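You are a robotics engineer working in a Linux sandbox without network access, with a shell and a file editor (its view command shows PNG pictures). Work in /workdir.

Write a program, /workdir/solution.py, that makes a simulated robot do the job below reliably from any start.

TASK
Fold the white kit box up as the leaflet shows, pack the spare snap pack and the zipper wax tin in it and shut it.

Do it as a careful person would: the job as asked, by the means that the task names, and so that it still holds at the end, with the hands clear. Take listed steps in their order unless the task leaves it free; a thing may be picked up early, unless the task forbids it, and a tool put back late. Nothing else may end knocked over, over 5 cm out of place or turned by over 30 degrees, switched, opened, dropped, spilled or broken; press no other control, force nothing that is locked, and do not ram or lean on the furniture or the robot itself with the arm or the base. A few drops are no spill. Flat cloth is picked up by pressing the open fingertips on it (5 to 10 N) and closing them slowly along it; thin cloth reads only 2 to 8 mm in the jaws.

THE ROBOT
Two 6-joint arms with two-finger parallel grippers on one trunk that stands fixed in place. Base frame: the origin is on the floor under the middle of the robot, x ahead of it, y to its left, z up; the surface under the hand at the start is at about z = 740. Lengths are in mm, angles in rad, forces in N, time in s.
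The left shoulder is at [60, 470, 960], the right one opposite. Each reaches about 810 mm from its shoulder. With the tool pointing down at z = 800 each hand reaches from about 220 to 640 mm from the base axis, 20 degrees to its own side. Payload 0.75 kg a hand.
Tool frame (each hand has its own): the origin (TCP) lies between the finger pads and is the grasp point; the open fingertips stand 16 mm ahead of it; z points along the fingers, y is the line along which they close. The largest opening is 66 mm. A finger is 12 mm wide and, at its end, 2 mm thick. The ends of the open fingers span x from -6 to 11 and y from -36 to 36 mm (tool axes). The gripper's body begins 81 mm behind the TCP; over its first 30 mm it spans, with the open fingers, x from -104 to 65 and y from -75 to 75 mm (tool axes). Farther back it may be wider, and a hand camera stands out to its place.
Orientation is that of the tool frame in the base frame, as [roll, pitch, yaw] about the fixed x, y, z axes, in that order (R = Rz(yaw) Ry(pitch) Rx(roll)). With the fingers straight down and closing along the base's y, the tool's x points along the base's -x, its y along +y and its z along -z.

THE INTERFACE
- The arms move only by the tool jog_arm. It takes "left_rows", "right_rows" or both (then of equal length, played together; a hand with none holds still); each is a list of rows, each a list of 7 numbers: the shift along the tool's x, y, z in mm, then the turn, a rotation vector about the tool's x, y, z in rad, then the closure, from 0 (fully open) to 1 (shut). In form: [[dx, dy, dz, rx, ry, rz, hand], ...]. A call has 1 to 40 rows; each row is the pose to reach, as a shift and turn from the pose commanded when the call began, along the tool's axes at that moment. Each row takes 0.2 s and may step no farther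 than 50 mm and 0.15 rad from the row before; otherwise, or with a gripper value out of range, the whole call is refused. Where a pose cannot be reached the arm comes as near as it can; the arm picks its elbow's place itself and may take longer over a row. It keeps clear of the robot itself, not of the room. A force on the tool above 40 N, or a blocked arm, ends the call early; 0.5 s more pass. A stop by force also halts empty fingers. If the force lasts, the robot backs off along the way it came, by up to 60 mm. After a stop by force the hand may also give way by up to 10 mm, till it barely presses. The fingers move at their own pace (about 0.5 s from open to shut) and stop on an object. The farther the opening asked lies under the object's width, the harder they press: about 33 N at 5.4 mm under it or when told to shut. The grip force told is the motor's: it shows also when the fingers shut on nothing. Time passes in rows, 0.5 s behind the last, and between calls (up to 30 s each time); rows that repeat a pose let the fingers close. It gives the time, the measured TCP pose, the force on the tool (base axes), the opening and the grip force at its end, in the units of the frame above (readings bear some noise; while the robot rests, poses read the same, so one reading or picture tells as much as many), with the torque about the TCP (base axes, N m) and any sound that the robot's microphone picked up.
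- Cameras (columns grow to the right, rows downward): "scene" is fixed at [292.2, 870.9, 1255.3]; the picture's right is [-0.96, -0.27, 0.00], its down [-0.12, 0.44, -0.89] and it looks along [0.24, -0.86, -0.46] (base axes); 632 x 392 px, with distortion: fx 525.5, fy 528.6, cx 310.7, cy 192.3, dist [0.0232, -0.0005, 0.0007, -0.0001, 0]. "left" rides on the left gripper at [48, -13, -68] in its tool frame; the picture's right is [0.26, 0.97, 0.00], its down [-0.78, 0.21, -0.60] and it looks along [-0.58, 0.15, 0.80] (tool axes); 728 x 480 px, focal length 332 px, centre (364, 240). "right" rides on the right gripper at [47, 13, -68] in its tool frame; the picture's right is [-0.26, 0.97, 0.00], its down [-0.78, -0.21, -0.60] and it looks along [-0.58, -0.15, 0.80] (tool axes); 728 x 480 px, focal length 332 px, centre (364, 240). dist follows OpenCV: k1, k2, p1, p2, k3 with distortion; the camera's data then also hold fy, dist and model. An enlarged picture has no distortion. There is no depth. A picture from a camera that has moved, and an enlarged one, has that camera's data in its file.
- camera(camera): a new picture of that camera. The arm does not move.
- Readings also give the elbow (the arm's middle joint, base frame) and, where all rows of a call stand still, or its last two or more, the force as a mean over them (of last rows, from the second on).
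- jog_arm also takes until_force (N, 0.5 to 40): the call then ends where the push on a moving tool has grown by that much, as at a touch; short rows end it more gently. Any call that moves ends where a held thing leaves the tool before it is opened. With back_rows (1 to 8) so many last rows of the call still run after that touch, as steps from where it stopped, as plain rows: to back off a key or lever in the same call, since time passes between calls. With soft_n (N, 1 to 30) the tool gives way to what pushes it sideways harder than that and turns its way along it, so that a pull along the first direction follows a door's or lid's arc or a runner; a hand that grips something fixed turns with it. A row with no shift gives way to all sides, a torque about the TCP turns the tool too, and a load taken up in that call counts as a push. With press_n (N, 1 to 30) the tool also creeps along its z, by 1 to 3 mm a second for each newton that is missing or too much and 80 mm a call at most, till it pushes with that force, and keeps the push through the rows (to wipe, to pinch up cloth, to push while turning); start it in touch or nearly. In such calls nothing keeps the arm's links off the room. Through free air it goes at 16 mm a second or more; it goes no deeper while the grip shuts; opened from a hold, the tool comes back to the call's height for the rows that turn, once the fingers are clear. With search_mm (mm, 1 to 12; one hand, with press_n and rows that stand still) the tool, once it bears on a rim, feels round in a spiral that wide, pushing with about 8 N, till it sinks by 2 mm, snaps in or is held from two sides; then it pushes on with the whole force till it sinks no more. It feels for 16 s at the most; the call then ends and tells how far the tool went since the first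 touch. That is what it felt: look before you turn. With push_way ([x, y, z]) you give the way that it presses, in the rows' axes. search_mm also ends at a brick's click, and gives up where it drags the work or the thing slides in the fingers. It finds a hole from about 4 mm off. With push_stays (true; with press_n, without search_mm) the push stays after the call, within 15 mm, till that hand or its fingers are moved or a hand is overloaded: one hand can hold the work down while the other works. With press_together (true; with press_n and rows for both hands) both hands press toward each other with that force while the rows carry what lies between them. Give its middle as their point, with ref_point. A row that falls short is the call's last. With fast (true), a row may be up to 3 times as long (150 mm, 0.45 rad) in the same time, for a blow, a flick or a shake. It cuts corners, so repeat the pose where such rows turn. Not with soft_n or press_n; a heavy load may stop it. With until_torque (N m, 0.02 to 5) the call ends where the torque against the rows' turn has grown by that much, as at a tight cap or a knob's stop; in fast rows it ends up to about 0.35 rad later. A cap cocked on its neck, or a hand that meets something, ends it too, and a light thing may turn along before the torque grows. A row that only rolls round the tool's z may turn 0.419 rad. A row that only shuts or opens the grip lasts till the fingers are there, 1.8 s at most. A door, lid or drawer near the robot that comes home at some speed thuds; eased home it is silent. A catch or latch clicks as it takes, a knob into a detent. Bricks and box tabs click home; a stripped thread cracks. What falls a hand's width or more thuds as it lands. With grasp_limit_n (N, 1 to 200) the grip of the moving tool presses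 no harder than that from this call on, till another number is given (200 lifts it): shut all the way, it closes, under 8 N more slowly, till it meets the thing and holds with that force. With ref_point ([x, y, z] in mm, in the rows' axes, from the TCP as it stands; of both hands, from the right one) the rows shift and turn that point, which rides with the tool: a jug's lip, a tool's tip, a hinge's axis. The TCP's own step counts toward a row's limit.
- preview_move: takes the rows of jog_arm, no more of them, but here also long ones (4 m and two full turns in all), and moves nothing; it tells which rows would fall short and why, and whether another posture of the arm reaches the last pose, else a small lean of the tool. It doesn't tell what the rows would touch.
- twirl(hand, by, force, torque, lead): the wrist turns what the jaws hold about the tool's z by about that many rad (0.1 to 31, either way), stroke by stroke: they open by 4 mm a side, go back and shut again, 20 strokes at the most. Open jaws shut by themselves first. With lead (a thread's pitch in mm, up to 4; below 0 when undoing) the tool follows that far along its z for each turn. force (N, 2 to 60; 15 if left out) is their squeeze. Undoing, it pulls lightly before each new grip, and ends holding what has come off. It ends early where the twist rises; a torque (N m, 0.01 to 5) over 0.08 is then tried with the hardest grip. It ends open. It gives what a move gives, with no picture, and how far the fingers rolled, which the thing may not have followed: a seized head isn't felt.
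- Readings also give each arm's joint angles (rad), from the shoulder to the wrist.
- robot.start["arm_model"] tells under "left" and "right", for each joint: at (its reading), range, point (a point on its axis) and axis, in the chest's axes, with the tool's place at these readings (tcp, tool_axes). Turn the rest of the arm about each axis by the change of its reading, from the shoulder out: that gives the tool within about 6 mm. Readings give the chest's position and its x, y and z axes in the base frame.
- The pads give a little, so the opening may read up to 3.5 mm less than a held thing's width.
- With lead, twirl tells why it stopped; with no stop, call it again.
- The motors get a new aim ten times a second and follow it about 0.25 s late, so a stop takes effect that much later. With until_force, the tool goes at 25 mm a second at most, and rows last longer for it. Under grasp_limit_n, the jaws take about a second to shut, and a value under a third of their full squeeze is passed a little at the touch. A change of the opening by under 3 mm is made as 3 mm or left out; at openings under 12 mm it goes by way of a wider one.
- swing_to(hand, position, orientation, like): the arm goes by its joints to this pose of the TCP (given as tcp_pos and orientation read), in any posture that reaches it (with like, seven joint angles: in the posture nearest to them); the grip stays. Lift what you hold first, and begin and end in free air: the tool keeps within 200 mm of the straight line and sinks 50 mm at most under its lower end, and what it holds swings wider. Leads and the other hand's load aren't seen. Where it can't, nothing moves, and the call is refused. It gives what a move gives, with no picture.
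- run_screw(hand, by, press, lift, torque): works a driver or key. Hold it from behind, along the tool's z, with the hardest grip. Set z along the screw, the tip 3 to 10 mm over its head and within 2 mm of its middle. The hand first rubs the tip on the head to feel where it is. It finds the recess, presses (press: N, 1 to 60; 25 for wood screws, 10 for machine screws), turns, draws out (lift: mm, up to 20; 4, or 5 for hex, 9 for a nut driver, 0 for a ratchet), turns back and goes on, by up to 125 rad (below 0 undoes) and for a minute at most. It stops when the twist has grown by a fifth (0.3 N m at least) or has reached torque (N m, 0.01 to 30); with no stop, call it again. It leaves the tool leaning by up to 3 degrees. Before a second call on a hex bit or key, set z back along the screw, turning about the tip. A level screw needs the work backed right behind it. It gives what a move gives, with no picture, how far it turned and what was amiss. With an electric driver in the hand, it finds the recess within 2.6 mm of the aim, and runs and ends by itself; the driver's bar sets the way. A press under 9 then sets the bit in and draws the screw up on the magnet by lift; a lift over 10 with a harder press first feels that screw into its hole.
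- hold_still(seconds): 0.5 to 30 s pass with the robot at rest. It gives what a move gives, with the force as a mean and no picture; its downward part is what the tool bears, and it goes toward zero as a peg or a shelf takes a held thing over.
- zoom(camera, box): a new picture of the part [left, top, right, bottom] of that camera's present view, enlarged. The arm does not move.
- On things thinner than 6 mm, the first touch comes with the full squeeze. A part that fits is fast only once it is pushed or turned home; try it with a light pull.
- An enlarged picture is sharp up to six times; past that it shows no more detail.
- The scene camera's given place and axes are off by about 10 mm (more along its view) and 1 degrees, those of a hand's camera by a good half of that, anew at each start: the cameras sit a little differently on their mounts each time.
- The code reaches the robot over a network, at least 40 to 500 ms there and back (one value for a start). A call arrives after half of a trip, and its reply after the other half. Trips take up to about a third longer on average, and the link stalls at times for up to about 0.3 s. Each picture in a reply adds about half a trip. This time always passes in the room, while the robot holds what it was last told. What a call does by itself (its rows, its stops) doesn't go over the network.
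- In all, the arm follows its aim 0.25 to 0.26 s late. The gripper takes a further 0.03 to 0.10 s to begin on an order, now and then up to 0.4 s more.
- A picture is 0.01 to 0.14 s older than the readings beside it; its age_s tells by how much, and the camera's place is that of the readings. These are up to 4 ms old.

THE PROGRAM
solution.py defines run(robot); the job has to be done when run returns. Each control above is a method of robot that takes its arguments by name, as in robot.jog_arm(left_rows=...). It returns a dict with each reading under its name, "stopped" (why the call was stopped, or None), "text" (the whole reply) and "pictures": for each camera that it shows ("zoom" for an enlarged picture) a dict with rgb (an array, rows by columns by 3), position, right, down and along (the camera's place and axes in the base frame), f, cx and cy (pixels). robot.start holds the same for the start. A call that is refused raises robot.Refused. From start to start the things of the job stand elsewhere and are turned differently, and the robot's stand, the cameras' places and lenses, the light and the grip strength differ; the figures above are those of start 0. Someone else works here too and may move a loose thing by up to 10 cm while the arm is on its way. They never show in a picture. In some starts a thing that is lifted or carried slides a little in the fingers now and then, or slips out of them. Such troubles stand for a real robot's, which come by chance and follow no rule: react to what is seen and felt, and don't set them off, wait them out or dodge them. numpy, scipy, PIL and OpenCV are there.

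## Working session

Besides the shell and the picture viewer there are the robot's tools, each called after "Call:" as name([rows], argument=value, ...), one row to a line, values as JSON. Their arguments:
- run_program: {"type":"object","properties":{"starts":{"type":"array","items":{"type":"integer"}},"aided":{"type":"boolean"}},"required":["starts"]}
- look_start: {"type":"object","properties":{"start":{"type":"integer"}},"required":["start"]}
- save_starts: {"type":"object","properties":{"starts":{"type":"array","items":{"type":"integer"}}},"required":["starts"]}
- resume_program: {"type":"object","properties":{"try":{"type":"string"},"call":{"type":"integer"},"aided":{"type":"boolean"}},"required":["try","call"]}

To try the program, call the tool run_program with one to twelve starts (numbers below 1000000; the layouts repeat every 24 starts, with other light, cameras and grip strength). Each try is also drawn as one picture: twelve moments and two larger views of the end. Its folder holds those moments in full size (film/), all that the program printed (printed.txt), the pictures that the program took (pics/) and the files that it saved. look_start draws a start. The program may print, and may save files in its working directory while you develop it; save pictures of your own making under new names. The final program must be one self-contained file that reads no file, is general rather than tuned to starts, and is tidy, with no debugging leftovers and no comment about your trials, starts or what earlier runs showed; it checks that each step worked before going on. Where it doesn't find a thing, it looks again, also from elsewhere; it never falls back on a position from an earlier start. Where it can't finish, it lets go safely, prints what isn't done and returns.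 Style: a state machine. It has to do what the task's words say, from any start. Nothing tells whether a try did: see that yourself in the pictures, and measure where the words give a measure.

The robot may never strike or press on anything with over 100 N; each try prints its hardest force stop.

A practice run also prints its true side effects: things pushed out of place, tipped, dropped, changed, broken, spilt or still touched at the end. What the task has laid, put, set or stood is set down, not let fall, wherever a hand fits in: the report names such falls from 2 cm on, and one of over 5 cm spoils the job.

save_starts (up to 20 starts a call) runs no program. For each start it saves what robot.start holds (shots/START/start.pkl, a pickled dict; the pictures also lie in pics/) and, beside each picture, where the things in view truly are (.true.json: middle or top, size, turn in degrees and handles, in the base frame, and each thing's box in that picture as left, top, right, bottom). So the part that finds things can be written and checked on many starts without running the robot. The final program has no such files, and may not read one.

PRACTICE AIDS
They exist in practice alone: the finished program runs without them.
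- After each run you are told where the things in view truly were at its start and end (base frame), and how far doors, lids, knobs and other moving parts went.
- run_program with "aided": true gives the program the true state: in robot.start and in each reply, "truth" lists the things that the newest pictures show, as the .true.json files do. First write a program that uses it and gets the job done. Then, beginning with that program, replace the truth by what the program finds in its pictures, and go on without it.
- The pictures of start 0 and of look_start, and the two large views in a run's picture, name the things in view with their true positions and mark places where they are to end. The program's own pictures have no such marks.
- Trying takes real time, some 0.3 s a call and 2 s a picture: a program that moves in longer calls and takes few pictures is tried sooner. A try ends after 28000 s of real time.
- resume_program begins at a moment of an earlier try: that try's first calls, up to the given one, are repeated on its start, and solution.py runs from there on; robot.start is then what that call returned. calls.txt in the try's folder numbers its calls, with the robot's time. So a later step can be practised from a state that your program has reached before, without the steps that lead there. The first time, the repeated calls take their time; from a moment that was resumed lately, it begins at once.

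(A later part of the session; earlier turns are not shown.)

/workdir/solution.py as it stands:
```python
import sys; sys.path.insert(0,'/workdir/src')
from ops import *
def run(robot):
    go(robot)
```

Call:
run_program(starts=[240000,240002,240003,240005,240007,240008,240009,240011,240013,240015,240017,240023], aided=true)

```text
start 240000: the program ran to its end; ended at 1269 s after 580 calls; force stops 0; side effects: none; picture: runs/079_start240000/film.png
truly, at the start (base frame, mm): white kit box middle [441.0, 39.0, 741.0], turned -12.0 degrees; spare snap pack middle [490.0, -372.0, 749.0], turned -129.0 degrees; white kit box inside top [441.0, 41.0, 743.0], turned -12.0 degrees; zipper wax tin middle [463.0, -247.0, 749.0], turned -159.0 degrees; white kit box left side middle [329.0, 62.0, 741.0], turned to -0.0 degrees (shut 90.0, open 0.0); white kit box left back ear middle [348.0, 153.0, 741.0], turned to 0.0 degrees (shut 90.0, open 0.0); white kit box left front ear middle [310.0, -28.0, 741.0], turned to -0.0 degrees (shut 90.0, open 0.0); white kit box back wall middle [460.0, 132.0, 741.0], turned to -0.0 degrees (shut 90.0, open 0.0); white kit box left lid wing middle [378.0, 242.0, 741.0], turned to 0.0 degrees (shut 90.0, open 0.0); white kit box front wall middle [421.0, -53.0, 741.0], turned to -0.0 degrees (shut 90.0, open 0.0); white kit box lid middle [478.0, 219.0, 741.0], turned to 0.0 degrees (shut 90.0, open 0.0); white kit box wall top middle [415.0, -83.0, 741.0], turned to -0.0 degrees (shut 90.0, open 0.0); white kit box inner wall middle [409.0, -113.0, 741.0], turned to -0.0 degrees (shut 90.0, open 0.0); white kit box right side middle [552.0, 16.0, 741.0], turned to 0.0 degrees (shut 90.0, open 0.0);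 white kit box right back ear middle [571.0, 107.0, 741.0], turned to 0.0 degrees (shut 90.0, open 0.0); white kit box right front ear middle [533.0, -75.0, 741.0], turned to -0.0 degrees (shut 90.0, open 0.0)
truly, at the end (base frame, mm): white kit box middle [434.0, -59.0, 741.0], turned 22.0 degrees; white kit box wall top middle [458.0, -118.0, 797.0], turned to 89.4 degrees (shut 90.0, open 0.0); white kit box left side middle [354.0, -92.0, 769.0], turned to 89.8 degrees (shut 90.0, open 0.0); white kit box left lid wing middle [358.0, -85.0, 773.0], turned to 95.7 degrees (shut 90.0, open 0.0); white kit box front wall middle [459.0, -121.0, 769.0], turned to 89.5 degrees (shut 90.0, open 0.0); white kit box inner wall middle [457.0, -114.0, 769.0], turned to 89.8 degrees (shut 90.0, open 0.0); white kit box lid middle [431.0, -52.0, 793.0], turned to 95.2 degrees (shut 90.0, open 0.0); white kit box lid flap middle [455.0, -110.0, 767.0], turned to 84.6 degrees (shut 90.0, open 0.0); white kit box back wall middle [408.0, 4.0, 769.0], turned to 87.9 degrees (shut 90.0, open 0.0); white kit box right side middle [514.0, -26.0, 769.0], turned to 90.6 degrees (shut 90.0, open 0.0)
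truly, parts that move: white kit box left side turns from 90 (shut) to 0 (open) degrees: -0 at the start, -0 to 150.3 on the way, 89.8 at the end; white kit box left back ear turns from 90 (shut) to 0 (open) degrees: 0 at the start, -41.8 to 161.2 on the way, 89.5 at the end; white kit box left front ear turns from 90 (shut) to 0 (open) degrees: -0 at the start, -41.9 to 157.8 on the way, 89.6 at the end; white kit box back wall turns from 90 (shut) to 0 (open) degrees: -0 at the start, -3.8 to 90.5 on the way, 87.9 at the end; white kit box left lid wing turns from 90 (shut) to 0 (open) degrees: 0 at the start, 0 to 163.9 on the way, 95.7 at the end; white kit box front wall turns from 90 (shut) to 0 (open) degrees: -0 at the start, -0.1 to 90.4 on the way, 89.5 at the end; white kit box lid turns from 90 (shut) to 0 (open) degrees: 0 at the start, -0.1 to 95.2 on the way, 95.2 at the end; white kit box wall top turns from 90 (shut) to 0 (open) degrees: -0 at the start, -0 to 96.8 on the way, 89.4 at the end

start 240002: the program ran to its end; ended at 1232 s after 624 calls; force stops 0; side effects: none; picture: runs/079_start240002/film.png
truly, at the start (base frame, mm): white kit box middle [448.0, 65.0, 741.0], turned 35.0 degrees; spare snap pack middle [404.0, -247.0, 749.0], turned 80.0 degrees; white kit box inside top [447.0, 66.0, 743.0], turned 35.0 degrees; zipper wax tin middle [316.0, -220.0, 749.0], turned -74.0 degrees; white kit box left back ear middle [302.0, 75.0, 741.0], turned to 0.0 degrees (shut 90.0, open 0.0); white kit box back wall middle [394.0, 142.0, 741.0], turned to -0.0 degrees (shut 90.0, open 0.0); white kit box left side middle [355.0, -1.0, 741.0], turned to 0.0 degrees (shut 90.0, open 0.0); white kit box left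 lid wing middle [258.0, 159.0, 741.0], turned to 0.0 degrees (shut 90.0, open 0.0); white kit box left front ear middle [408.0, -76.0, 741.0], turned to -0.0 degrees (shut 90.0, open 0.0); white kit box lid middle [343.0, 215.0, 741.0], turned to 0.0 degrees (shut 90.0, open 0.0); white kit box front wall middle [502.0, -12.0, 741.0], turned to -0.0 degrees (shut 90.0, open 0.0); white kit box right back ear middle [489.0, 206.0, 741.0], turned to 0.0 degrees (shut 90.0, open 0.0); white kit box right side middle [542.0, 130.0, 741.0], turned to 0.0 degrees (shut 90.0, open 0.0); white kit box wall top middle [520.0, -38.0, 741.0], turned to -0.0 degrees (shut 90.0, open 0.0); white kit box right lid wing middle [426.0, 276.0, 741.0], turned to 0.0 degrees (shut 90.0, open 0.0); white kit box inner wall middle [538.0, -63.0, 741.0], turned to -0.0 degrees (shut 90.0, open 0.0)
truly, at the end (base frame, mm): white kit box middle [387.0, -66.0, 741.0], turned 20.0 degrees; white kit box wall top middle [409.0, -125.0, 797.0], turned to 90.3 degrees (shut 90.0, open 0.0); white kit box left front ear middle [355.0, -144.0, 769.0], turned to 89.6 degrees (shut 90.0, open 0.0); white kit box front wall middle [410.0, -129.0, 769.0], turned to 89.5 degrees (shut 90.0, open 0.0); white kit box inner wall middle [407.0, -122.0, 769.0], turned to 89.0 degrees (shut 90.0, open 0.0); white kit box lid flap middle [406.0, -118.0, 767.0], turned to 84.6 degrees (shut 90.0, open 0.0); white kit box left side middle [306.0, -94.0, 769.0], turned to 90.4 degrees (shut 90.0, open 0.0); white kit box left lid wing middle [311.0, -87.0, 773.0], turned to 98.2 degrees (shut 90.0, open 0.0); white kit box lid middle [385.0, -59.0, 793.0], turned to 95.2 degrees (shut 90.0, open 0.0); white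 kit box back wall middle [365.0, -2.0, 769.0], turned to 87.9 degrees (shut 90.0, open 0.0); white kit box right lid wing middle [462.0, -34.0, 773.0], turned to 93.9 degrees (shut 90.0, open 0.0); white kit box right side middle [469.0, -37.0, 769.0], turned to 90.5 degrees (shut 90.0, open 0.0); kit box leaflet middle [729.0, 230.0, 873.0], turned -90.0 degrees
truly, parts that move: white kit box left back ear turns from 90 (shut) to 0 (open) degrees: 0 at the start, -50.4 to 160.6 on the way, 89.5 at the end; white kit box back wall turns from 90 (shut) to 0 (open) degrees: -0 at the start, -4.1 to 90.5 on the way, 87.9 at the end; white kit box left side turns from 90 (shut) to 0 (open) degrees: 0 at the start, 0 to 152.5 on the way, 90.4 at the end; white kit box left lid wing turns from 90 (shut) to 0 (open) degrees: 0 at the start, 0 to 167.6 on the way, 98.2 at the end; white kit box left front ear turns from 90 (shut) to 0 (open) degrees: -0 at the start, -50.5 to 155.3 on the way, 89.6 at the end; white kit box lid turns from 90 (shut) to 0 (open) degrees: 0 at the start, 0 to 95.2 on the way, 95.2 at the end; white kit box front wall turns from 90 (shut) to 0 (open) degrees: -0 at the start, -0.3 to 90.4 on the way, 89.5 at the end; white kit box right back ear turns from 90 (shut) to 0 (open) degrees: 0 at the start, -64.8 to 158.2 on the way, 89.5 at the end

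start 240003: the program ran to its end; ended at 1315 s after 558 calls; force stops 0; side effects: none; picture: runs/079_start240003/film.png
truly, at the start (base frame, mm): white kit box middle [427.0, 3.0, 741.0], turned -2.0 degrees; spare snap pack middle [463.0, -292.0, 749.0], turned 83.0 degrees; white kit box inside top [427.0, 5.0, 743.0], turned -2.0 degrees; zipper wax tin middle [380.0, -238.0, 749.0], turned -59.0 degrees; white kit box left side middle [313.0, 7.0, 741.0], turned to 0.0 degrees (shut 90.0, open 0.0); white kit box left back ear middle [316.0, 99.0, 741.0], turned to 0.0 degrees (shut 90.0, open 0.0); white kit box left front ear middle [310.0, -86.0, 741.0], turned to -0.0 degrees (shut 90.0, open 0.0); white kit box back wall middle [430.0, 97.0, 741.0], turned to -0.0 degrees (shut 90.0, open 0.0); white kit box left lid wing middle [331.0, 192.0, 741.0], turned to 0.0 degrees (shut 90.0, open 0.0); white kit box front wall middle [424.0, -91.0, 741.0], turned to -0.0 degrees (shut 90.0, open 0.0); white kit box inner wall middle [422.0, -152.0, 741.0], turned to -0.0 degrees (shut 90.0, open 0.0); white kit box wall top middle [423.0, -122.0, 741.0], turned to -0.0 degrees (shut 90.0, open 0.0); white kit box lid middle [433.0, 186.0, 741.0], turned to 0.0 degrees (shut 90.0, open 0.0); white kit box right side middle [541.0, -1.0, 741.0], turned to 0.0 degrees (shut 90.0, open 0.0); white kit box right back ear middle [544.0, 92.0, 741.0], turned to 0.0 degrees (shut 90.0, open 0.0); white kit box lid flap middle [436.0, 271.0, 741.0], turned to 0.0 degrees (shut 90.0, open 0.0)
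truly, at the end (base frame, mm): white kit box middle [389.0, -60.0, 741.0], turned 22.0 degrees; white kit box wall top middle [414.0, -119.0, 797.0], turned to 90.2 degrees (shut 90.0, open 0.0); white kit box left side middle [310.0, -93.0, 769.0], turned to 90.3 degrees (shut 90.0, open 0.0); white kit box left lid wing middle [314.0, -86.0, 773.0], turned to 97.4 degrees (shut 90.0, open 0.0); white kit box front wall middle [415.0, -122.0, 769.0], turned to 89.5 degrees (shut 90.0, open 0.0); white kit box inner wall middle [412.0, -115.0, 769.0], turned to 89.1 degrees (shut 90.0, open 0.0); white kit box lid flap middle [410.0, -111.0, 767.0], turned to 84.6 degrees (shut 90.0, open 0.0); white kit box lid middle [387.0, -54.0, 793.0], turned to 95.2 degrees (shut 90.0, open 0.0); white kit box back wall middle [364.0, 2.0, 769.0], turned to 87.9 degrees (shut 90.0, open 0.0); white kit box right side middle [469.0, -27.0, 769.0], turned to 90.3 degrees (shut 90.0, open 0.0); kit box leaflet middle [714.0, 212.0, 873.0], turned -88.0 degrees; blue window panel middle [385.0, 565.0, 753.0], turned -90.0 degrees
truly, parts that move: white kit box left side turns from 90 (shut) to 0 (open) degrees: 0 at the start, 0 to 154.8 on the way, 90.3 at the end; white kit box left back ear turns from 90 (shut) to 0 (open) degrees: 0 at the start, -58.2 to 160.3 on the way, 89.5 at the end; white kit box left front ear turns from 90 (shut) to 0 (open) degrees: -0 at the start, -58.3 to 156.3 on the way, 89.6 at the end; white kit box back wall turns from 90 (shut) to 0 (open) degrees: -0 at the start, -1.5 to 90.5 on the way, 87.9 at the end; white kit box left lid wing turns from 90 (shut) to 0 (open) degrees: 0 at the start, 0 to 165.9 on the way, 97.4 at the end; white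 kit box front wall turns from 90 (shut) to 0 (open) degrees: -0 at the start, -0.1 to 90.4 on the way, 89.5 at the end; white kit box inner wall turns from 90 (shut) to 0 (open) degrees: -0 at the start, -0 to 102.1 on the way, 89.1 at the end; white kit box wall top turns from 90 (shut) to 0 (open) degrees: -0 at the start, -0 to 97.3 on the way, 90.2 at the end

start 240005: the program ran to its end; ended at 1110 s after 528 calls; force stops 0; side effects: none; picture: runs/079_start240005/film.png
truly, at the start (base frame, mm): white kit box middle [453.0, -7.0, 741.0], turned 18.0 degrees; spare snap pack middle [487.0, -234.0, 749.0], turned 82.0 degrees; white kit box inside top [453.0, -5.0, 743.0], turned 18.0 degrees; zipper wax tin middle [332.0, -230.0, 749.0], turned -173.0 degrees; white kit box left back ear middle [316.0, 45.0, 741.0], turned to 0.0 degrees (shut 90.0, open 0.0); white kit box inner wall middle [502.0, -154.0, 741.0], turned to -0.0 degrees (shut 90.0, open 0.0); white kit box left lid wing middle [297.0, 137.0, 741.0], turned to 0.0 degrees (shut 90.0, open 0.0); white kit box left side middle [345.0, -43.0, 741.0], turned to 0.0 degrees (shut 90.0, open 0.0); white kit box left front ear middle [374.0, -131.0, 741.0], turned to -0.0 degrees (shut 90.0, open 0.0); white kit box wall top middle [493.0, -126.0, 741.0], turned to -0.0 degrees (shut 90.0, open 0.0); white kit box back wall middle [423.0, 83.0, 741.0], turned to -0.0 degrees (shut 90.0, open 0.0); white kit box lid middle [395.0, 167.0, 741.0], turned to 0.0 degrees (shut 90.0, open 0.0); white kit box front wall middle [483.0, -96.0, 741.0], turned to -0.0 degrees (shut 90.0, open 0.0); white kit box lid flap middle [368.0, 247.0, 741.0], turned to 0.0 degrees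 (shut 90.0, open 0.0); white kit box right back ear middle [532.0, 117.0, 741.0], turned to 0.0 degrees (shut 90.0, open 0.0); white kit box right lid wing middle [491.0, 202.0, 741.0], turned to 0.0 degrees (shut 90.0, open 0.0)
truly, at the end (base frame, mm): white kit box middle [390.0, -61.0, 741.0], turned 20.0 degrees; white kit box wall top middle [413.0, -120.0, 797.0], turned to 88.4 degrees (shut 90.0, open 0.0); white kit box front wall middle [414.0, -123.0, 769.0], turned to 89.5 degrees (shut 90.0, open 0.0); white kit box left side middle [310.0, -91.0, 769.0], turned to 90.2 degrees (shut 90.0, open 0.0); white kit box left lid wing middle [314.0, -84.0, 773.0], turned to 95.5 degrees (shut 90.0, open 0.0); white kit box inner wall middle [411.0, -117.0, 770.0], turned to 90.8 degrees (shut 90.0, open 0.0); white kit box lid flap middle [410.0, -112.0, 767.0], turned to 84.6 degrees (shut 90.0, open 0.0); white kit box lid middle [388.0, -54.0, 793.0], turned to 95.2 degrees (shut 90.0, open 0.0); white kit box back wall middle [367.0, 3.0, 769.0], turned to 87.9 degrees (shut 90.0, open 0.0); white kit box right side middle [472.0, -30.0, 769.0], turned to 89.8 degrees (shut 90.0, open 0.0); blue window panel middle [385.0, 565.0, 753.0], turned -90.0 degrees; kit box leaflet middle [725.0, 186.0, 873.0], turned -91.0 degrees
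truly, parts that move: white kit box left back ear turns from 90 (shut) to 0 (open) degrees: 0 at the start, -49 to 158.7 on the way, 89.5 at the end; white kit box inner wall turns from 90 (shut) to 0 (open) degrees: -0 at the start, -0 to 105.8 on the way, 90.8 at the end; white kit box left lid wing turns from 90 (shut) to 0 (open) degrees: 0 at the start, 0 to 166.3 on the way, 95.5 at the end; white kit box left side turns from 90 (shut) to 0 (open) degrees: 0 at the start, 0 to 152.2 on the way, 90.2 at the end; white kit box left front ear turns from 90 (shut) to 0 (open) degrees: -0 at the start, -49 to 156.9 on the way, 89.6 at the end; white kit box wall top turns from 90 (shut) to 0 (open) degrees: -0 at the start, -0 to 96.2 on the way, 88.4 at the end; white kit box back wall turns from 90 (shut) to 0 (open) degrees: -0 at the start, -2.9 to 90.5 on the way, 87.9 at the end; white kit box lid turns from 90 (shut) to 0 (open) degrees: 0 at the start, -0.2 to 95.2 on the way, 95.2 at the end

start 240007: the program ran to its end; ended at 1091 s after 553 calls; force stops 1, the hardest at 40 N; side effects: none; picture: runs/079_start240007/film.png
truly, at the start (base frame, mm): white kit box middle [447.0, -22.0, 741.0], turned 21.0 degrees; spare snap pack middle [451.0, -282.0, 749.0], turned -133.0 degrees; white kit box inside top [447.0, -20.0, 743.0], turned 21.0 degrees; zipper wax tin middle [341.0, -242.0, 749.0], turned 56.0 degrees; white kit box left front ear middle [373.0, -149.0, 741.0], turned to -0.0 degrees (shut 90.0, open 0.0); white kit box inner wall middle [502.0, -168.0, 741.0], turned to -0.0 degrees (shut 90.0, open 0.0); white kit box wall top middle [491.0, -139.0, 741.0], turned to -0.0 degrees (shut 90.0, open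 0.0); white kit box front wall middle [480.0, -110.0, 741.0], turned to -0.0 degrees (shut 90.0, open 0.0); white kit box left side middle [340.0, -62.0, 741.0], turned to 0.0 degrees (shut 90.0, open 0.0); white kit box left back ear middle [308.0, 24.0, 741.0], turned to 0.0 degrees (shut 90.0, open 0.0); white kit box left lid wing middle [286.0, 116.0, 741.0], turned to 0.0 degrees (shut 90.0, open 0.0); white kit box back wall middle [414.0, 66.0, 741.0], turned to -0.0 degrees (shut 90.0, open 0.0); white kit box lid middle [382.0, 150.0, 741.0], turned to 0.0 degrees (shut 90.0, open 0.0); white kit box right front ear middle [586.0, -68.0, 741.0], turned to -0.0 degrees (shut 90.0, open 0.0); white kit box lid flap middle [353.0, 228.0, 741.0], turned to 0.0 degrees (shut 90.0, open 0.0); white kit box right back ear middle [521.0, 105.0, 741.0], turned to 0.0 degrees (shut 90.0, open 0.0)
truly, at the end (base frame, mm): white kit box middle [394.0, -70.0, 741.0], turned 22.0 degrees; white kit box wall top middle [418.0, -129.0, 797.0], turned to 84.9 degrees (shut 90.0, open 0.0); white kit box left front ear middle [365.0, -150.0, 769.0], turned to 89.6 degrees (shut 90.0, open 0.0); white kit box left side middle [314.0, -102.0, 769.0], turned to 89.9 degrees (shut 90.0, open 0.0); white kit box left lid wing middle [319.0, -95.0, 773.0], turned to 98.4 degrees (shut 90.0, open 0.0); white kit box front wall middle [419.0, -132.0, 769.0], turned to 89.5 degrees (shut 90.0, open 0.0); white kit box inner wall middle [416.0, -126.0, 770.0], turned to 94.3 degrees (shut 90.0, open 0.0); white kit box lid flap middle [415.0, -121.0, 767.0], turned to 84.7 degrees (shut 90.0, open 0.0); white kit box lid middle [392.0, -64.0, 793.0], turned to 95.1 degrees (shut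 90.0, open 0.0); white kit box right front ear middle [471.0, -108.0, 769.0], turned to 89.6 degrees (shut 90.0, open 0.0); white kit box back wall middle [369.0, -7.0, 769.0], turned to 87.9 degrees (shut 90.0, open 0.0); white kit box right lid wing middle [468.0, -35.0, 773.0], turned to 92.7 degrees (shut 90.0, open 0.0); white kit box right side middle [475.0, -38.0, 769.0], turned to 90.1 degrees (shut 90.0, open 0.0); white kit box right back ear middle [424.0, 10.0, 769.0], turned to 90.2 degrees (shut 90.0, open 0.0); kit box leaflet middle [716.0, 166.0, 873.0], turned -88.0 degrees; blue window panel middle [385.0, 565.0, 753.0], turned -90.0 degrees
truly, parts that move: white kit box left front ear turns from 90 (shut) to 0 (open) degrees: -0 at the start, -32.4 to 160.6 on the way, 89.6 at the end; white kit box inner wall turns from 90 (shut) to 0 (open) degrees: -0 at the start, -0 to 100.7 on the way, 94.3 at the end; white kit box wall top turns from 90 (shut) to 0 (open) degrees: -0 at the start, -0.1 to 97.9 on the way, 84.9 at the end; white kit box front wall turns from 90 (shut) to 0 (open) degrees: -0 at the start, -0.2 to 90.5 on the way, 89.5 at the end; white kit box left side turns from 90 (shut) to 0 (open) degrees: 0 at the start, 0 to 148 on the way, 89.9 at the end; white kit box left back ear turns from 90 (shut) to 0 (open) degrees: 0 at the start, -32.4 to 161.2 on the way, 89.9 at the end; white kit box left lid wing turns from 90 (shut) to 0 (open) degrees: 0 at the start, 0 to 169.6 on the way, 98.4 at the end; white kit box back wall turns from 90 (shut) to 0 (open) degrees: -0 at the start, -4.8 to 90.5 on the way, 87.9 at the end

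start 240008: the program ran to its end; ended at 1245 s after 602 calls; force stops 0; side effects: none; picture: runs/079_start240008/film.png
truly, at the start (base frame, mm): white kit box middle [432.0, -19.0, 741.0], turned 21.0 degrees; spare snap pack middle [602.0, -225.0, 749.0], turned -41.0 degrees; white kit box inside top [431.0, -18.0, 743.0], turned 21.0 degrees; zipper wax tin middle [359.0, -261.0, 749.0], turned 1.0 degrees; white kit box left back ear middle [292.0, 26.0, 741.0], turned to 0.0 degrees (shut 90.0, open 0.0); white kit box left lid wing middle [269.0, 117.0, 741.0], turned to 0.0 degrees (shut 90.0, open 0.0); white kit box left side middle [326.0, -61.0, 741.0], turned to 0.0 degrees (shut 90.0, open 0.0); white kit box back wall middle [398.0, 68.0, 741.0], turned to -0.0 degrees (shut 90.0, open 0.0); white kit box left front ear middle [359.0, -147.0, 741.0], turned to -0.0 degrees (shut 90.0, open 0.0); white kit box lid middle [366.0, 151.0, 741.0], turned to 0.0 degrees (shut 90.0, open 0.0); white kit box inner wall middle [488.0, -164.0, 741.0], turned to -0.0 degrees (shut 90.0, open 0.0); white kit box wall top middle [477.0, -136.0, 741.0], turned to -0.0 degrees (shut 90.0, open 0.0); white kit box front wall middle [466.0, -107.0, 741.0], turned to -0.0 degrees (shut 90.0, open 0.0); white kit box lid flap middle [335.0, 230.0, 741.0], turned to 0.0 degrees (shut 90.0, open 0.0); white kit box right back ear middle [505.0, 108.0, 741.0], turned to 0.0 degrees (shut 90.0, open 0.0); white kit box right lid wing middle [460.0, 191.0, 741.0], turned to 0.0 degrees (shut 90.0, open 0.0)
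truly, at the end (base frame, mm): white kit box middle [387.0, -63.0, 741.0], turned 22.0 degrees; white kit box wall top middle [411.0, -122.0, 797.0], turned to 89.0 degrees (shut 90.0, open 0.0); white kit box left front ear middle [358.0, -143.0, 769.0], turned to 89.6 degrees (shut 90.0, open 0.0); white kit box front wall middle [412.0, -125.0, 769.0], turned to 89.5 degrees (shut 90.0, open 0.0); white kit box left lid wing middle [312.0, -87.0, 773.0], turned to 97.6 degrees (shut 90.0, open 0.0); white kit box left side middle [307.0, -95.0, 769.0], turned to 90.0 degrees (shut 90.0, open 0.0); white kit box inner wall middle [409.0, -118.0, 769.0], turned to 90.2 degrees (shut 90.0, open 0.0); white kit box lid flap middle [408.0, -114.0, 767.0], turned to 84.9 degrees (shut 90.0, open 0.0); white kit box lid middle [385.0, -56.0, 793.0], turned to 94.9 degrees (shut 90.0, open 0.0); white kit box right front ear middle [464.0, -100.0, 769.0], turned to 89.6 degrees (shut 90.0, open 0.0); white kit box right back ear middle [417.0, 17.0, 769.0], turned to 89.8 degrees (shut 90.0, open 0.0); white kit box back wall middle [362.0, 0.0, 769.0], turned to 87.9 degrees (shut 90.0, open 0.0); white kit box right lid wing middle [460.0, -28.0, 773.0], turned to 94.6 degrees (shut 90.0, open 0.0); white kit box right side middle [468.0, -30.0, 769.0], turned to 89.8 degrees (shut 90.0, open 0.0); kit box leaflet middle [714.0, 173.0, 873.0], turned -88.0 degrees; blue window panel middle [385.0, 565.0, 753.0], turned -90.0 degrees
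truly, parts that move: white kit box left back ear turns from 90 (shut) to 0 (open) degrees: 0 at the start, -45.2 to 158.2 on the way, 89.5 at the end; white kit box left lid wing turns from 90 (shut) to 0 (open) degrees: 0 at the start, 0 to 167 on the way, 97.6 at the end; white kit box left side turns from 90 (shut) to 0 (open) degrees: 0 at the start, 0 to 151.1 on the way, 90 at the end; white kit box back wall turns from 90 (shut) to 0 (open) degrees: -0 at the start, -2.8 to 90.5 on the way, 87.9 at the end; white kit box left front ear turns from 90 (shut) to 0 (open) degrees: -0 at the start, -45.3 to 152.5 on the way, 89.6 at the end; white kit box lid turns from 90 (shut) to 0 (open) degrees: 0 at the start, -0.2 to 95.2 on the way, 94.9 at the end; white kit box inner wall turns from 90 (shut) to 0 (open) degrees: -0 at the start, -0 to 103.3 on the way, 90.2 at the end; white kit box wall top turns from 90 (shut) to 0 (open) degrees: -0 at the start, -0 to 97.7 on the way, 89 at the end

start 240009: the program ran to its end; ended at 1169 s after 537 calls; force stops 0; side effects: none; picture: runs/079_start240009/film.png
truly, at the start (base frame, mm): white kit box middle [453.0, 70.0, 741.0], turned 13.0 degrees; spare snap pack middle [429.0, -223.0, 749.0], turned -169.0 degrees; white kit box inside top [453.0, 72.0, 743.0], turned 13.0 degrees; zipper wax tin middle [336.0, -224.0, 749.0], turned 113.0 degrees; white kit box left side middle [342.0, 45.0, 741.0], turned to 0.0 degrees (shut 90.0, open 0.0); white kit box left back ear middle [322.0, 136.0, 741.0], turned to 0.0 degrees (shut 90.0, open 0.0); white kit box left front ear middle [362.0, -45.0, 741.0], turned to -0.0 degrees (shut 90.0, open 0.0); white kit box left lid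 wing middle [313.0, 229.0, 741.0], turned to 0.0 degrees (shut 90.0, open 0.0); white kit box back wall middle [433.0, 162.0, 741.0], turned to -0.0 degrees (shut 90.0, open 0.0); white kit box inner wall middle [487.0, -82.0, 741.0], turned to -0.0 degrees (shut 90.0, open 0.0); white kit box front wall middle [474.0, -22.0, 741.0], turned to -0.0 degrees (shut 90.0, open 0.0); white kit box lid middle [414.0, 249.0, 741.0], turned to 0.0 degrees (shut 90.0, open 0.0); white kit box wall top middle [480.0, -52.0, 741.0], turned to -0.0 degrees (shut 90.0, open 0.0); white kit box right side middle [565.0, 95.0, 741.0], turned to 0.0 degrees (shut 90.0, open 0.0); white kit box right back ear middle [545.0, 185.0, 741.0], turned to 0.0 degrees (shut 90.0, open 0.0); white kit box lid flap middle [395.0, 331.0, 741.0], turned to 0.0 degrees (shut 90.0, open 0.0)
truly, at the end (base frame, mm): white kit box middle [390.0, -57.0, 741.0], turned 21.0 degrees; white kit box wall top middle [413.0, -116.0, 797.0], turned to 89.6 degrees (shut 90.0, open 0.0); white kit box front wall middle [414.0, -119.0, 769.0], turned to 89.5 degrees (shut 90.0, open 0.0); white kit box left side middle [309.0, -87.0, 769.0], turned to 90.4 degrees (shut 90.0, open 0.0); white kit box inner wall middle [411.0, -113.0, 769.0], turned to 89.6 degrees (shut 90.0, open 0.0); white kit box left lid wing middle [314.0, -80.0, 773.0], turned to 98.3 degrees (shut 90.0, open 0.0); white kit box lid flap middle [410.0, -108.0, 767.0], turned to 84.6 degrees (shut 90.0, open 0.0); white kit box lid middle [388.0, -50.0, 793.0], turned to 95.2 degrees (shut 90.0, open 0.0); white kit box back wall middle [366.0, 7.0, 769.0], turned to 87.9 degrees (shut 90.0, open 0.0); white kit box right side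 middle [471.0, -26.0, 769.0], turned to 89.8 degrees (shut 90.0, open 0.0); kit box leaflet middle [737.0, 269.0, 873.0], turned -88.0 degrees
truly, parts that move: white kit box left side turns from 90 (shut) to 0 (open) degrees: 0 at the start, 0 to 152.9 on the way, 90.4 at the end; white kit box left back ear turns from 90 (shut) to 0 (open) degrees: 0 at the start, -51.8 to 161.7 on the way, 89.5 at the end; white kit box left front ear turns from 90 (shut) to 0 (open) degrees: -0 at the start, -51.8 to 159.7 on the way, 89.6 at the end; white kit box left lid wing turns from 90 (shut) to 0 (open) degrees: 0 at the start, 0 to 167.8 on the way, 98.3 at the end; white kit box back wall turns from 90 (shut) to 0 (open) degrees: -0 at the start, -2.3 to 90.6 on the way, 87.9 at the end; white kit box inner wall turns from 90 (shut) to 0 (open) degrees: -0 at the start, -0 to 100.1 on the way, 89.6 at the end; white kit box front wall turns from 90 (shut) to 0 (open) degrees: -0 at the start, -0.3 to 90.4 on the way, 89.5 at the end; white kit box lid turns from 90 (shut) to 0 (open) degrees: 0 at the start, -0.2 to 95.2 on the way, 95.2 at the end

start 240011: the program ran to its end; ended at 1120 s after 545 calls; force stops 0; side effects: none; picture: runs/079_start240011/film.png
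truly, at the start (base frame, mm): white kit box middle [400.0, 32.0, 741.0], turned -29.0 degrees; spare snap pack middle [554.0, -212.0, 749.0], turned -9.0 degrees; white kit box inside top [401.0, 34.0, 743.0], turned -29.0 degrees; zipper wax tin middle [381.0, -226.0, 749.0], turned -29.0 degrees; white kit box left side middle [300.0, 88.0, 741.0], turned to -0.0 degrees (shut 90.0, open 0.0); white kit box left back ear middle [346.0, 169.0, 741.0], turned to 0.0 degrees (shut 90.0, open 0.0); white kit box back wall middle [446.0, 114.0, 741.0], turned to -0.0 degrees (shut 90.0, open 0.0); white kit box left front ear middle [255.0, 8.0, 741.0], turned to -0.0 degrees (shut 90.0, open 0.0); white kit box left lid wing middle [402.0, 245.0, 741.0], turned to 0.0 degrees (shut 90.0, open 0.0); white kit box inner wall middle [323.0, -103.0, 741.0], turned to -0.0 degrees (shut 90.0, open 0.0); white kit box front wall middle [354.0, -50.0, 741.0], turned to -0.0 degrees (shut 90.0, open 0.0); white kit box wall top middle [338.0, -77.0, 741.0], turned to -0.0 degrees (shut 90.0, open 0.0); white kit box right front ear middle [454.0, -104.0, 741.0], turned to -0.0 degrees (shut 90.0, open 0.0); white kit box lid middle [490.0, 192.0, 741.0], turned to 0.0 degrees (shut 90.0, open 0.0); white kit box right side middle [499.0, -24.0, 741.0], turned to 0.0 degrees (shut 90.0, open 0.0); white kit box right back ear middle [545.0, 57.0, 741.0], turned to 0.0 degrees (shut 90.0, open 0.0)
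truly, at the end (base frame, mm): white kit box middle [385.0, -59.0, 741.0], turned 20.0 degrees; white kit box wall top middle [407.0, -118.0, 797.0], turned to 89.5 degrees (shut 90.0, open 0.0); white kit box front wall middle [409.0, -121.0, 769.0], turned to 89.5 degrees (shut 90.0, open 0.0); white kit box inner wall middle [406.0, -114.0, 769.0], turned to 89.7 degrees (shut 90.0, open 0.0); white kit box left side middle [304.0, -89.0, 769.0], turned to 90.4 degrees (shut 90.0, open 0.0); white kit box left lid wing middle [308.0, -82.0, 773.0], turned to 94.2 degrees (shut 90.0, open 0.0); white kit box lid flap middle [405.0, -110.0, 768.0], turned to 84.9 degrees (shut 90.0, open 0.0); white kit box lid middle [383.0, -52.0, 794.0], turned to 94.9 degrees (shut 90.0, open 0.0); white kit box right front ear middle [461.0, -98.0, 769.0], turned to 89.6 degrees (shut 90.0, open 0.0); white kit box back wall middle [362.0, 5.0, 769.0], turned to 87.9 degrees (shut 90.0, open 0.0); white kit box right back ear middle [417.0, 21.0, 769.0], turned to 89.5 degrees (shut 90.0, open 0.0); white kit box right lid wing middle [457.0, -26.0, 773.0], turned to 98.9 degrees (shut 90.0, open 0.0); white kit box right side middle [466.0, -28.0, 769.0], turned to 89.8 degrees (shut 90.0, open 0.0); kit box leaflet middle [716.0, 246.0, 873.0], turned -86.0 degrees
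truly, parts that move: white kit box left side turns from 90 (shut) to 0 (open) degrees: -0 at the start, -0 to 153.4 on the way, 90.4 at the end; white kit box left back ear turns from 90 (shut) to 0 (open) degrees: 0 at the start, -53.4 to 159.3 on the way, 92.8 at the end; white kit box back wall turns from 90 (shut) to 0 (open) degrees: -0 at the start, -4.4 to 90.5 on the way, 87.9 at the end; white kit box left front ear turns from 90 (shut) to 0 (open) degrees: -0 at the start, -53.4 to 157.3 on the way, 89.6 at the end; white kit box left lid wing turns from 90 (shut) to 0 (open) degrees: 0 at the start, 0 to 160.6 on the way, 94.2 at the end; white kit box inner wall turns from 90 (shut) to 0 (open) degrees: -0 at the start, -0 to 100.3 on the way, 89.7 at the end; white kit box front wall turns from 90 (shut) to 0 (open) degrees: -0 at the start, -0.3 to 90.5 on the way, 89.5 at the end; white kit box wall top turns from 90 (shut) to 0 (open) degrees: -0 at the start, -0 to 97.6 on the way, 89.5 at the end

start 240013: the program ran to its end; ended at 1123 s after 551 calls; force stops 0; side effects: none; picture: runs/079_start240013/film.png
truly, at the start (base frame, mm): white kit box middle [435.0, -34.0, 741.0], turned 34.0 degrees; spare snap pack middle [550.0, -249.0, 749.0], turned 149.0 degrees; white kit box inside top [434.0, -33.0, 743.0], turned 34.0 degrees; zipper wax tin middle [443.0, -270.0, 749.0], turned 52.0 degrees; sixth portlight turn button middle [349.0, 720.0, 782.0], turned to 0.0 degrees (shut 0.0, open 90.0); eighth portlight turn button middle [471.0, 720.0, 782.0], turned to 0.0 degrees (shut 0.0, open 90.0); blue window panel middle [385.0, 565.0, 753.0], turned -90.0 degrees; bug screen middle [540.0, 590.0,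 750.0], turned -90.0 degrees; white kit box left front ear middle [391.0, -174.0, 741.0], turned to -0.0 degrees (shut 90.0, open 0.0); white kit box inner wall middle [521.0, -164.0, 741.0], turned to -0.0 degrees (shut 90.0, open 0.0); white kit box wall top middle [504.0, -138.0, 741.0], turned to -0.0 degrees (shut 90.0, open 0.0); white kit box left side middle [340.0, -97.0, 741.0], turned to 0.0 degrees (shut 90.0, open 0.0); white kit box front wall middle [487.0, -113.0, 741.0], turned to -0.0 degrees (shut 90.0, open 0.0); portlight leaflet middle [709.0, 920.0, 873.0], turned -90.0 degrees; white kit box left back ear middle [289.0, -20.0, 741.0], turned to 0.0 degrees (shut 90.0, open 0.0)
truly, at the end (base frame, mm): white kit box middle [390.0, -57.0, 741.0], turned 22.0 degrees; white kit box wall top middle [413.0, -116.0, 797.0], turned to 89.2 degrees (shut 90.0, open 0.0); white kit box left side middle [310.0, -89.0, 769.0], turned to 90.3 degrees (shut 90.0, open 0.0); white kit box left lid wing middle [315.0, -82.0, 773.0], turned to 98.6 degrees (shut 90.0, open 0.0); white kit box front wall middle [415.0, -120.0, 769.0], turned to 89.5 degrees (shut 90.0, open 0.0); white kit box inner wall middle [412.0, -113.0, 769.0], turned to 90.0 degrees (shut 90.0, open 0.0); white kit box lid flap middle [410.0, -109.0, 767.0], turned to 84.6 degrees (shut 90.0, open 0.0); white kit box lid middle [387.0, -51.0, 793.0], turned to 95.2 degrees (shut 90.0, open 0.0); white kit box back wall middle [365.0, 5.0, 769.0], turned to 87.9 degrees (shut 90.0, open 0.0); white kit box right side middle [471.0, -26.0, 769.0], turned to 89.8 degrees (shut 90.0, open 0.0); blue window panel middle [385.0, 565.0, 753.0], turned -90.0 degrees; kit box leaflet middle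 [724.0, 196.0, 873.0], turned -91.0 degrees
truly, parts that move: sixth portlight turn button turns from 0 (shut) to 90 (open) degrees: 0 at the start, 0 to 0 on the way, 0 at the end; eighth portlight turn button turns from 0 (shut) to 90 (open) degrees: 0 at the start, 0 to 0 on the way, 0 at the end; white kit box left front ear turns from 90 (shut) to 0 (open) degrees: -0 at the start, -50.7 to 157.3 on the way, 89.6 at the end; white kit box inner wall turns from 90 (shut) to 0 (open) degrees: -0 at the start, -0 to 100.5 on the way, 90 at the end; white kit box wall top turns from 90 (shut) to 0 (open) degrees: -0 at the start, -0 to 97.7 on the way, 89.2 at the end; white kit box left side turns from 90 (shut) to 0 (open) degrees: 0 at the start, 0 to 152.6 on the way, 90.3 at the end; white kit box front wall turns from 90 (shut) to 0 (open) degrees: -0 at the start, -0.3 to 90.4 on the way, 89.5 at the end; white kit box left back ear turns from 90 (shut) to 0 (open) degrees: 0 at the start, -50.6 to 157.8 on the way, 89.5 at the end

start 240015: the program ran to its end; ended at 1224 s after 633 calls; force stops 0; side effects: none; picture: runs/079_start240015/film.png
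truly, at the start (base frame, mm): white kit box middle [457.0, 19.0, 741.0], turned 12.0 degrees; spare snap pack middle [515.0, -270.0, 749.0], turned -14.0 degrees; white kit box inside top [457.0, 21.0, 743.0], turned 12.0 degrees; zipper wax tin middle [335.0, -247.0, 749.0], turned 66.0 degrees; white kit box left front ear middle [365.0, -95.0, 741.0], turned to -0.0 degrees (shut 90.0, open 0.0); white kit box left back ear middle [326.0, 86.0, 741.0], turned to 0.0 degrees (shut 90.0, open 0.0); white kit box left side middle [345.0, -4.0, 741.0], turned to 0.0 degrees (shut 90.0, open 0.0); white kit box inner wall middle [489.0, -133.0, 741.0], turned to -0.0 degrees (shut 90.0, open 0.0); white kit box wall top middle [483.0, -103.0, 741.0], turned to -0.0 degrees (shut 90.0, open 0.0); white kit box left lid wing middle [318.0, 180.0, 741.0], turned to 0.0 degrees (shut 90.0, open 0.0); white kit box back wall middle [437.0, 112.0, 741.0], turned to -0.0 degrees (shut 90.0, open 0.0); white kit box front wall middle [476.0, -73.0, 741.0], turned to -0.0 degrees (shut 90.0, open 0.0); white kit box lid middle [419.0, 199.0, 741.0], turned to 0.0 degrees (shut 90.0, open 0.0); white kit box lid flap middle [401.0, 281.0, 741.0], turned to 0.0 degrees (shut 90.0, open 0.0); white kit box right back ear middle [549.0, 134.0, 741.0], turned to 0.0 degrees (shut 90.0, open 0.0); white kit box right side middle [569.0, 43.0, 741.0], turned to 0.0 degrees (shut 90.0, open 0.0)
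truly, at the end (base frame, mm): white kit box middle [385.0, -59.0, 741.0], turned 21.0 degrees; white kit box wall top middle [407.0, -118.0, 796.0], turned to 90.6 degrees (shut 90.0, open 0.0); white kit box front wall middle [409.0, -121.0, 769.0], turned to 89.5 degrees (shut 90.0, open 0.0); white kit box inner wall middle [406.0, -115.0, 769.0], turned to 88.7 degrees (shut 90.0, open 0.0); white kit box left lid wing middle [309.0, -83.0, 773.0], turned to 97.8 degrees (shut 90.0, open 0.0); white kit box left side middle [304.0, -90.0, 769.0], turned to 90.3 degrees (shut 90.0, open 0.0); white kit box lid flap middle [404.0, -111.0, 768.0], turned to 85.0 degrees (shut 90.0, open 0.0); white kit box lid middle [382.0, -53.0, 794.0], turned to 94.8 degrees (shut 90.0, open 0.0); white kit box right front ear middle [460.0, -98.0, 769.0], turned to 89.6 degrees (shut 90.0, open 0.0); white kit box right back ear middle [415.0, 21.0, 769.0], turned to 89.5 degrees (shut 90.0, open 0.0); white kit box back wall middle [360.0, 4.0, 769.0], turned to 87.9 degrees (shut 90.0, open 0.0); white kit box right lid wing middle [457.0, -26.0, 773.0], turned to 95.8 degrees (shut 90.0, open 0.0); white kit box right side middle [465.0, -28.0, 769.0], turned to 90.4 degrees (shut 90.0, open 0.0); blue window panel middle [385.0, 565.0, 753.0], turned -90.0 degrees; kit box leaflet middle [722.0, 200.0, 873.0], turned -89.0 degrees
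truly, parts that move: white kit box left front ear turns from 90 (shut) to 0 (open) degrees: -0 at the start, -51.1 to 158 on the way, 89.6 at the end; white kit box left back ear turns from 90 (shut) to 0 (open) degrees: 0 at the start, -51.1 to 160 on the way, 92.3 at the end; white kit box left side turns from 90 (shut) to 0 (open) degrees: 0 at the start, 0 to 152.7 on the way, 90.3 at the end; white kit box inner wall turns from 90 (shut) to 0 (open) degrees: -0 at the start, -0 to 100.6 on the way, 88.7 at the end; white kit box wall top turns from 90 (shut) to 0 (open) degrees: -0 at the start, -0 to 97.7 on the way, 90.6 at the end; white kit box left lid wing turns from 90 (shut) to 0 (open) degrees: 0 at the start, 0 to 166.9 on the way, 97.8 at the end; white kit box back wall turns from 90 (shut) to 0 (open) degrees: -0 at the start, -3.5 to 90.5 on the way, 87.9 at the end; white kit box front wall turns from 90 (shut) to 0 (open) degrees: -0 at the start, -0.6 to 90.4 on the way, 89.5 at the end

start 240017: the program ran to its end; ended at 1135 s after 561 calls; force stops 0; side effects: none; picture: runs/079_start240017/film.png
truly, at the start (base frame, mm): white kit box middle [457.0, 62.0, 741.0], turned -16.0 degrees; spare snap pack middle [411.0, -301.0, 749.0], turned 143.0 degrees; white kit box inside top [457.0, 63.0, 743.0], turned -16.0 degrees; zipper wax tin middle [359.0, -210.0, 749.0], turned -154.0 degrees; white kit box left front ear middle [321.0, 5.0, 741.0], turned to -0.0 degrees (shut 90.0, open 0.0); white kit box left side middle [347.0, 94.0, 741.0], turned to -0.0 degrees (shut 90.0, open 0.0); white kit box front wall middle [430.0, -29.0, 741.0], turned to -0.0 degrees (shut 90.0, open 0.0); white kit box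 wall top middle [421.0, -58.0, 741.0], turned to -0.0 degrees (shut 90.0, open 0.0); white kit box left back ear middle [374.0, 183.0, 741.0], turned to 0.0 degrees (shut 90.0, open 0.0); white kit box inner wall middle [413.0, -87.0, 741.0], turned to -0.0 degrees (shut 90.0, open 0.0); white kit box back wall middle [484.0, 152.0, 741.0], turned to -0.0 degrees (shut 90.0, open 0.0); white kit box left lid wing middle [412.0, 269.0, 741.0], turned to 0.0 degrees (shut 90.0, open 0.0); white kit box right front ear middle [540.0, -59.0, 741.0], turned to -0.0 degrees (shut 90.0, open 0.0); white kit box right side middle [566.0, 29.0, 741.0], turned to 0.0 degrees (shut 90.0, open 0.0); white kit box lid middle [509.0, 238.0, 741.0], turned to 0.0 degrees (shut 90.0, open 0.0); white kit box right back ear middle [593.0, 118.0, 741.0], turned to 0.0 degrees (shut 90.0, open 0.0)
truly, at the end (base frame, mm): white kit box middle [443.0, -69.0, 741.0], turned 21.0 degrees; white kit box left front ear middle [413.0, -148.0, 769.0], turned to 89.6 degrees (shut 90.0, open 0.0); white kit box wall top middle [466.0, -128.0, 797.0], turned to 89.1 degrees (shut 90.0, open 0.0); white kit box left side middle [363.0, -100.0, 769.0], turned to 89.8 degrees (shut 90.0, open 0.0); white kit box left lid wing middle [366.0, -93.0, 773.0], turned to 91.7 degrees (shut 90.0, open 0.0); white kit box front wall middle [468.0, -131.0, 769.0], turned to 89.5 degrees (shut 90.0, open 0.0); white kit box inner wall middle [465.0, -124.0, 769.0], turned to 90.2 degrees (shut 90.0, open 0.0); white kit box lid middle [441.0, -62.0, 793.0], turned to 95.1 degrees (shut 90.0, open 0.0); white kit box lid flap middle [463.0, -120.0, 767.0], turned to 84.7 degrees (shut 90.0, open 0.0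); white kit box back wall middle [419.0, -6.0, 769.0], turned to 88.0 degrees (shut 90.0, open 0.0); white kit box right side middle [524.0, -37.0, 769.0], turned to 89.8 degrees (shut 90.0, open 0.0)
truly, parts that move: white kit box left front ear turns from 90 (shut) to 0 (open) degrees: -0 at the start, -38.1 to 159.3 on the way, 89.6 at the end; white kit box left side turns from 90 (shut) to 0 (open) degrees: -0 at the start, -0 to 149.3 on the way, 89.8 at the end; white kit box front wall turns from 90 (shut) to 0 (open) degrees: -0 at the start, -0.1 to 90.4 on the way, 89.5 at the end; white kit box wall top turns from 90 (shut) to 0 (open) degrees: -0 at the start, -0 to 96.5 on the way, 89.1 at the end; white kit box left back ear turns from 90 (shut) to 0 (open) degrees: 0 at the start, -38.1 to 158.1 on the way, 93.1 at the end; white kit box inner wall turns from 90 (shut) to 0 (open) degrees: -0 at the start, -0 to 100.1 on the way, 90.2 at the end; white kit box back wall turns from 90 (shut) to 0 (open) degrees: -0 at the start, -5.7 to 90.5 on the way, 88 at the end; white kit box left lid wing turns from 90 (shut) to 0 (open) degrees: 0 at the start, 0 to 157.9 on the way, 91.7 at the end

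start 240023: the program ran to its end; ended at 1097 s after 560 calls; force stops 0; side effects: none; picture: runs/079_start240023/film.png
truly, at the start (base frame, mm): white kit box middle [456.0, 131.0, 741.0], turned 9.0 degrees; spare snap pack middle [547.0, -240.0, 749.0], turned -179.0 degrees; white kit box inside top [456.0, 133.0, 743.0], turned 9.0 degrees; zipper wax tin middle [397.0, -219.0, 749.0], turned 29.0 degrees; white kit box left side middle [343.0, 114.0, 741.0], turned to 0.0 degrees (shut 90.0, open 0.0); white kit box left front ear middle [357.0, 22.0, 741.0], turned to -0.0 degrees (shut 90.0, open 0.0); white kit box left back ear middle [329.0, 205.0, 741.0], turned to 0.0 degrees (shut 90.0, open 0.0); white kit box front wall middle [470.0, 38.0, 741.0], turned to -0.0 degrees (shut 90.0, open 0.0); white kit box back wall middle [442.0, 224.0, 741.0], turned to -0.0 degrees (shut 90.0, open 0.0); white kit box wall top middle [475.0, 7.0, 741.0], turned to -0.0 degrees (shut 90.0, open 0.0); white kit box inner wall middle [479.0, -23.0, 741.0], turned to -0.0 degrees (shut 90.0, open 0.0); white kit box left lid wing middle [326.0, 300.0, 741.0], turned to 0.0 degrees (shut 90.0, open 0.0); white kit box lid middle [428.0, 312.0, 741.0], turned to 0.0 degrees (shut 90.0, open 0.0); white kit box right side middle [569.0, 148.0, 741.0], turned to 0.0 degrees (shut 90.0, open 0.0); white kit box right front ear middle [583.0, 57.0, 741.0], turned to -0.0 degrees (shut 90.0, open 0.0); white kit box right back ear middle [554.0, 240.0, 741.0], turned to 0.0 degrees (shut 90.0, open 0.0)
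truly, at the end (base frame, mm): white kit box middle [387.0, -70.0, 741.0], turned 21.0 degrees; white kit box wall top middle [410.0, -129.0, 797.0], turned to 89.8 degrees (shut 90.0, open 0.0); white kit box left front ear middle [357.0, -150.0, 769.0], turned to 89.6 degrees (shut 90.0, open 0.0); white kit box left side middle [307.0, -101.0, 769.0], turned to 90.1 degrees (shut 90.0, open 0.0); white kit box left lid wing middle [312.0, -93.0, 773.0], turned to 99.1 degrees (shut 90.0, open 0.0); white kit box front wall middle [411.0, -132.0, 769.0], turned to 89.5 degrees (shut 90.0, open 0.0); white kit box inner wall middle [409.0, -126.0, 769.0], turned to 89.4 degrees (shut 90.0, open 0.0); white kit box lid flap middle [407.0, -122.0, 767.0], turned to 84.6 degrees (shut 90.0, open 0.0); white kit box lid middle [385.0, -64.0, 793.0], turned to 95.1 degrees (shut 90.0, open 0.0); white kit box right front ear middle [463.0, -109.0, 769.0], turned to 89.6 degrees (shut 90.0, open 0.0); white kit box back wall middle [363.0, -7.0, 769.0], turned to 87.9 degrees (shut 90.0, open 0.0); white kit box right back ear middle [418.0, 9.0, 769.0], turned to 90.2 degrees (shut 90.0, open 0.0); white kit box right lid wing middle [461.0, -37.0, 773.0], turned to 94.6 degrees (shut 90.0, open 0.0); white kit box right side middle [468.0, -39.0, 769.0], turned to 89.8 degrees (shut 90.0, open 0.0); kit box leaflet middle [729.0, 280.0, 873.0], turned -90.0 degrees
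truly, parts that move: white kit box left side turns from 90 (shut) to 0 (open) degrees: 0 at the start, 0 to 153.9 on the way, 90.1 at the end; white kit box left front ear turns from 90 (shut) to 0 (open) degrees: -0 at the start, -55.3 to 155.2 on the way, 89.6 at the end; white kit box left back ear turns from 90 (shut) to 0 (open) degrees: 0 at the start, -55.3 to 157.6 on the way, 89.5 at the end; white kit box front wall turns from 90 (shut) to 0 (open) degrees: -0 at the start, -0.3 to 90.5 on the way, 89.5 at the end; white kit box back wall turns from 90 (shut) to 0 (open) degrees: -0 at the start, -4.5 to 90.5 on the way, 87.9 at the end; white kit box wall top turns from 90 (shut) to 0 (open) degrees: -0 at the start, -0 to 97.4 on the way, 89.8 at the end; white kit box inner wall turns from 90 (shut) to 0 (open) degrees: -0 at the start, -0 to 100.8 on the way, 89.4 at the end; white kit box left lid wing turns from 90 (shut) to 0 (open) degrees: 0 at the start, 0 to 168.7 on the way, 99.1 at the end
```

```bash
cd /workdir; python build.py keep/solution_079.py && rm -rf keep/src_079 && cp -r src keep/src_079; for d in runs/079*; do echo "== $d"; grep -n "While\|^#-- .* [2-9] call\|  ! \|  ~ .*tilt [1-9][0-9]\|#search\|#fetch\|END" $d/log.txt | cut -c1-170; done
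```

```text
2282 lines; longest 139
== runs/079_start240000
31:#-- folding ('side', 1) 2 call 123
90:  ! 330 ['heard: click, click']
138:  ~ 479 zipper wax tin [463.0, -247.0, 749.0] -> [441.0, -295.0, 757.0] tilt 23
141:While packing the snap pack and the tin: the zipper wax tin is not in the fingers.
146:#-- taking the zipper wax tin 2 call 491
189:END done
== runs/079_start240002
52:#-- folding ('side', 1) 2 call 186
102:  ! 372 ['heard: click, click']
183:While lowering the lid: the box seems to have been moved.
188:#-- lowering the lid 2 call 587
202:END done
== runs/079_start240003
31:#-- folding ('side', 1) 2 call 124
82:  ! 314 ['heard: click, click']
175:END done
== runs/079_start240005
74:  ! 285 ['heard: click, click']
167:END done
== runs/079_start240007
27:  ! 110 ['stopped in row 23 (right hand): the force on the tool passed its limit at 40 N (the readings are from after the stop); the commanded pose is now the measured
28:While raising the sides: a finger was stopped.
34:#-- folding ('side', 1) 2 call 119
84:  ! 306 ['heard: click, click']
177:END done
== runs/079_start240008
89:  ! 333 ['heard: click, click']
155:#fetch spare snap pack
178:While lowering the lid: the box seems to have been moved.
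183:#-- lowering the lid 2 call 564
197:END done
== runs/079_start240009
74:  ! 288 ['heard: click, click']
171:END done
== runs/079_start240011
47:  ! 182 ['right hand out of reach, approached as far as the arm can: row 16 (row 16: the arm would meet the other arm; short by 4.0 mm and 0.087 rad)']
48:While turning the ears in: a finger was stopped.
50:  ! 185 ['left hand out of reach, approached as far as the arm can: row 1 (row 1: the arm would meet the other arm; short by 16.0 mm and 0.017 rad)']
54:#-- folding ('ear', 1, 1) 2 call 191
84:  ! 297 ['heard: click, click']
178:END done
== runs/079_start240013
80:  ! 308 ['heard: click, click']
173:END done
== runs/079_start240015
36:#-- folding ('side', 1) 2 call 143
82:  ! 319 ["right hand out of reach, approached as far as the arm can: row 1 (row 1: the arm can't take that pose from this posture; short by 0.0 mm and 0.07 rad)"]
97:  ! 366 ['heard: click, click']
149:#search zipper wax tin
193:END done
== runs/079_start240017
31:#-- folding ('side', 1) 2 call 123
81:  ! 310 ['heard: click, click']
174:END done
== runs/079_start240023
79:  ! 311 ['heard: click, click']
173:END done
```

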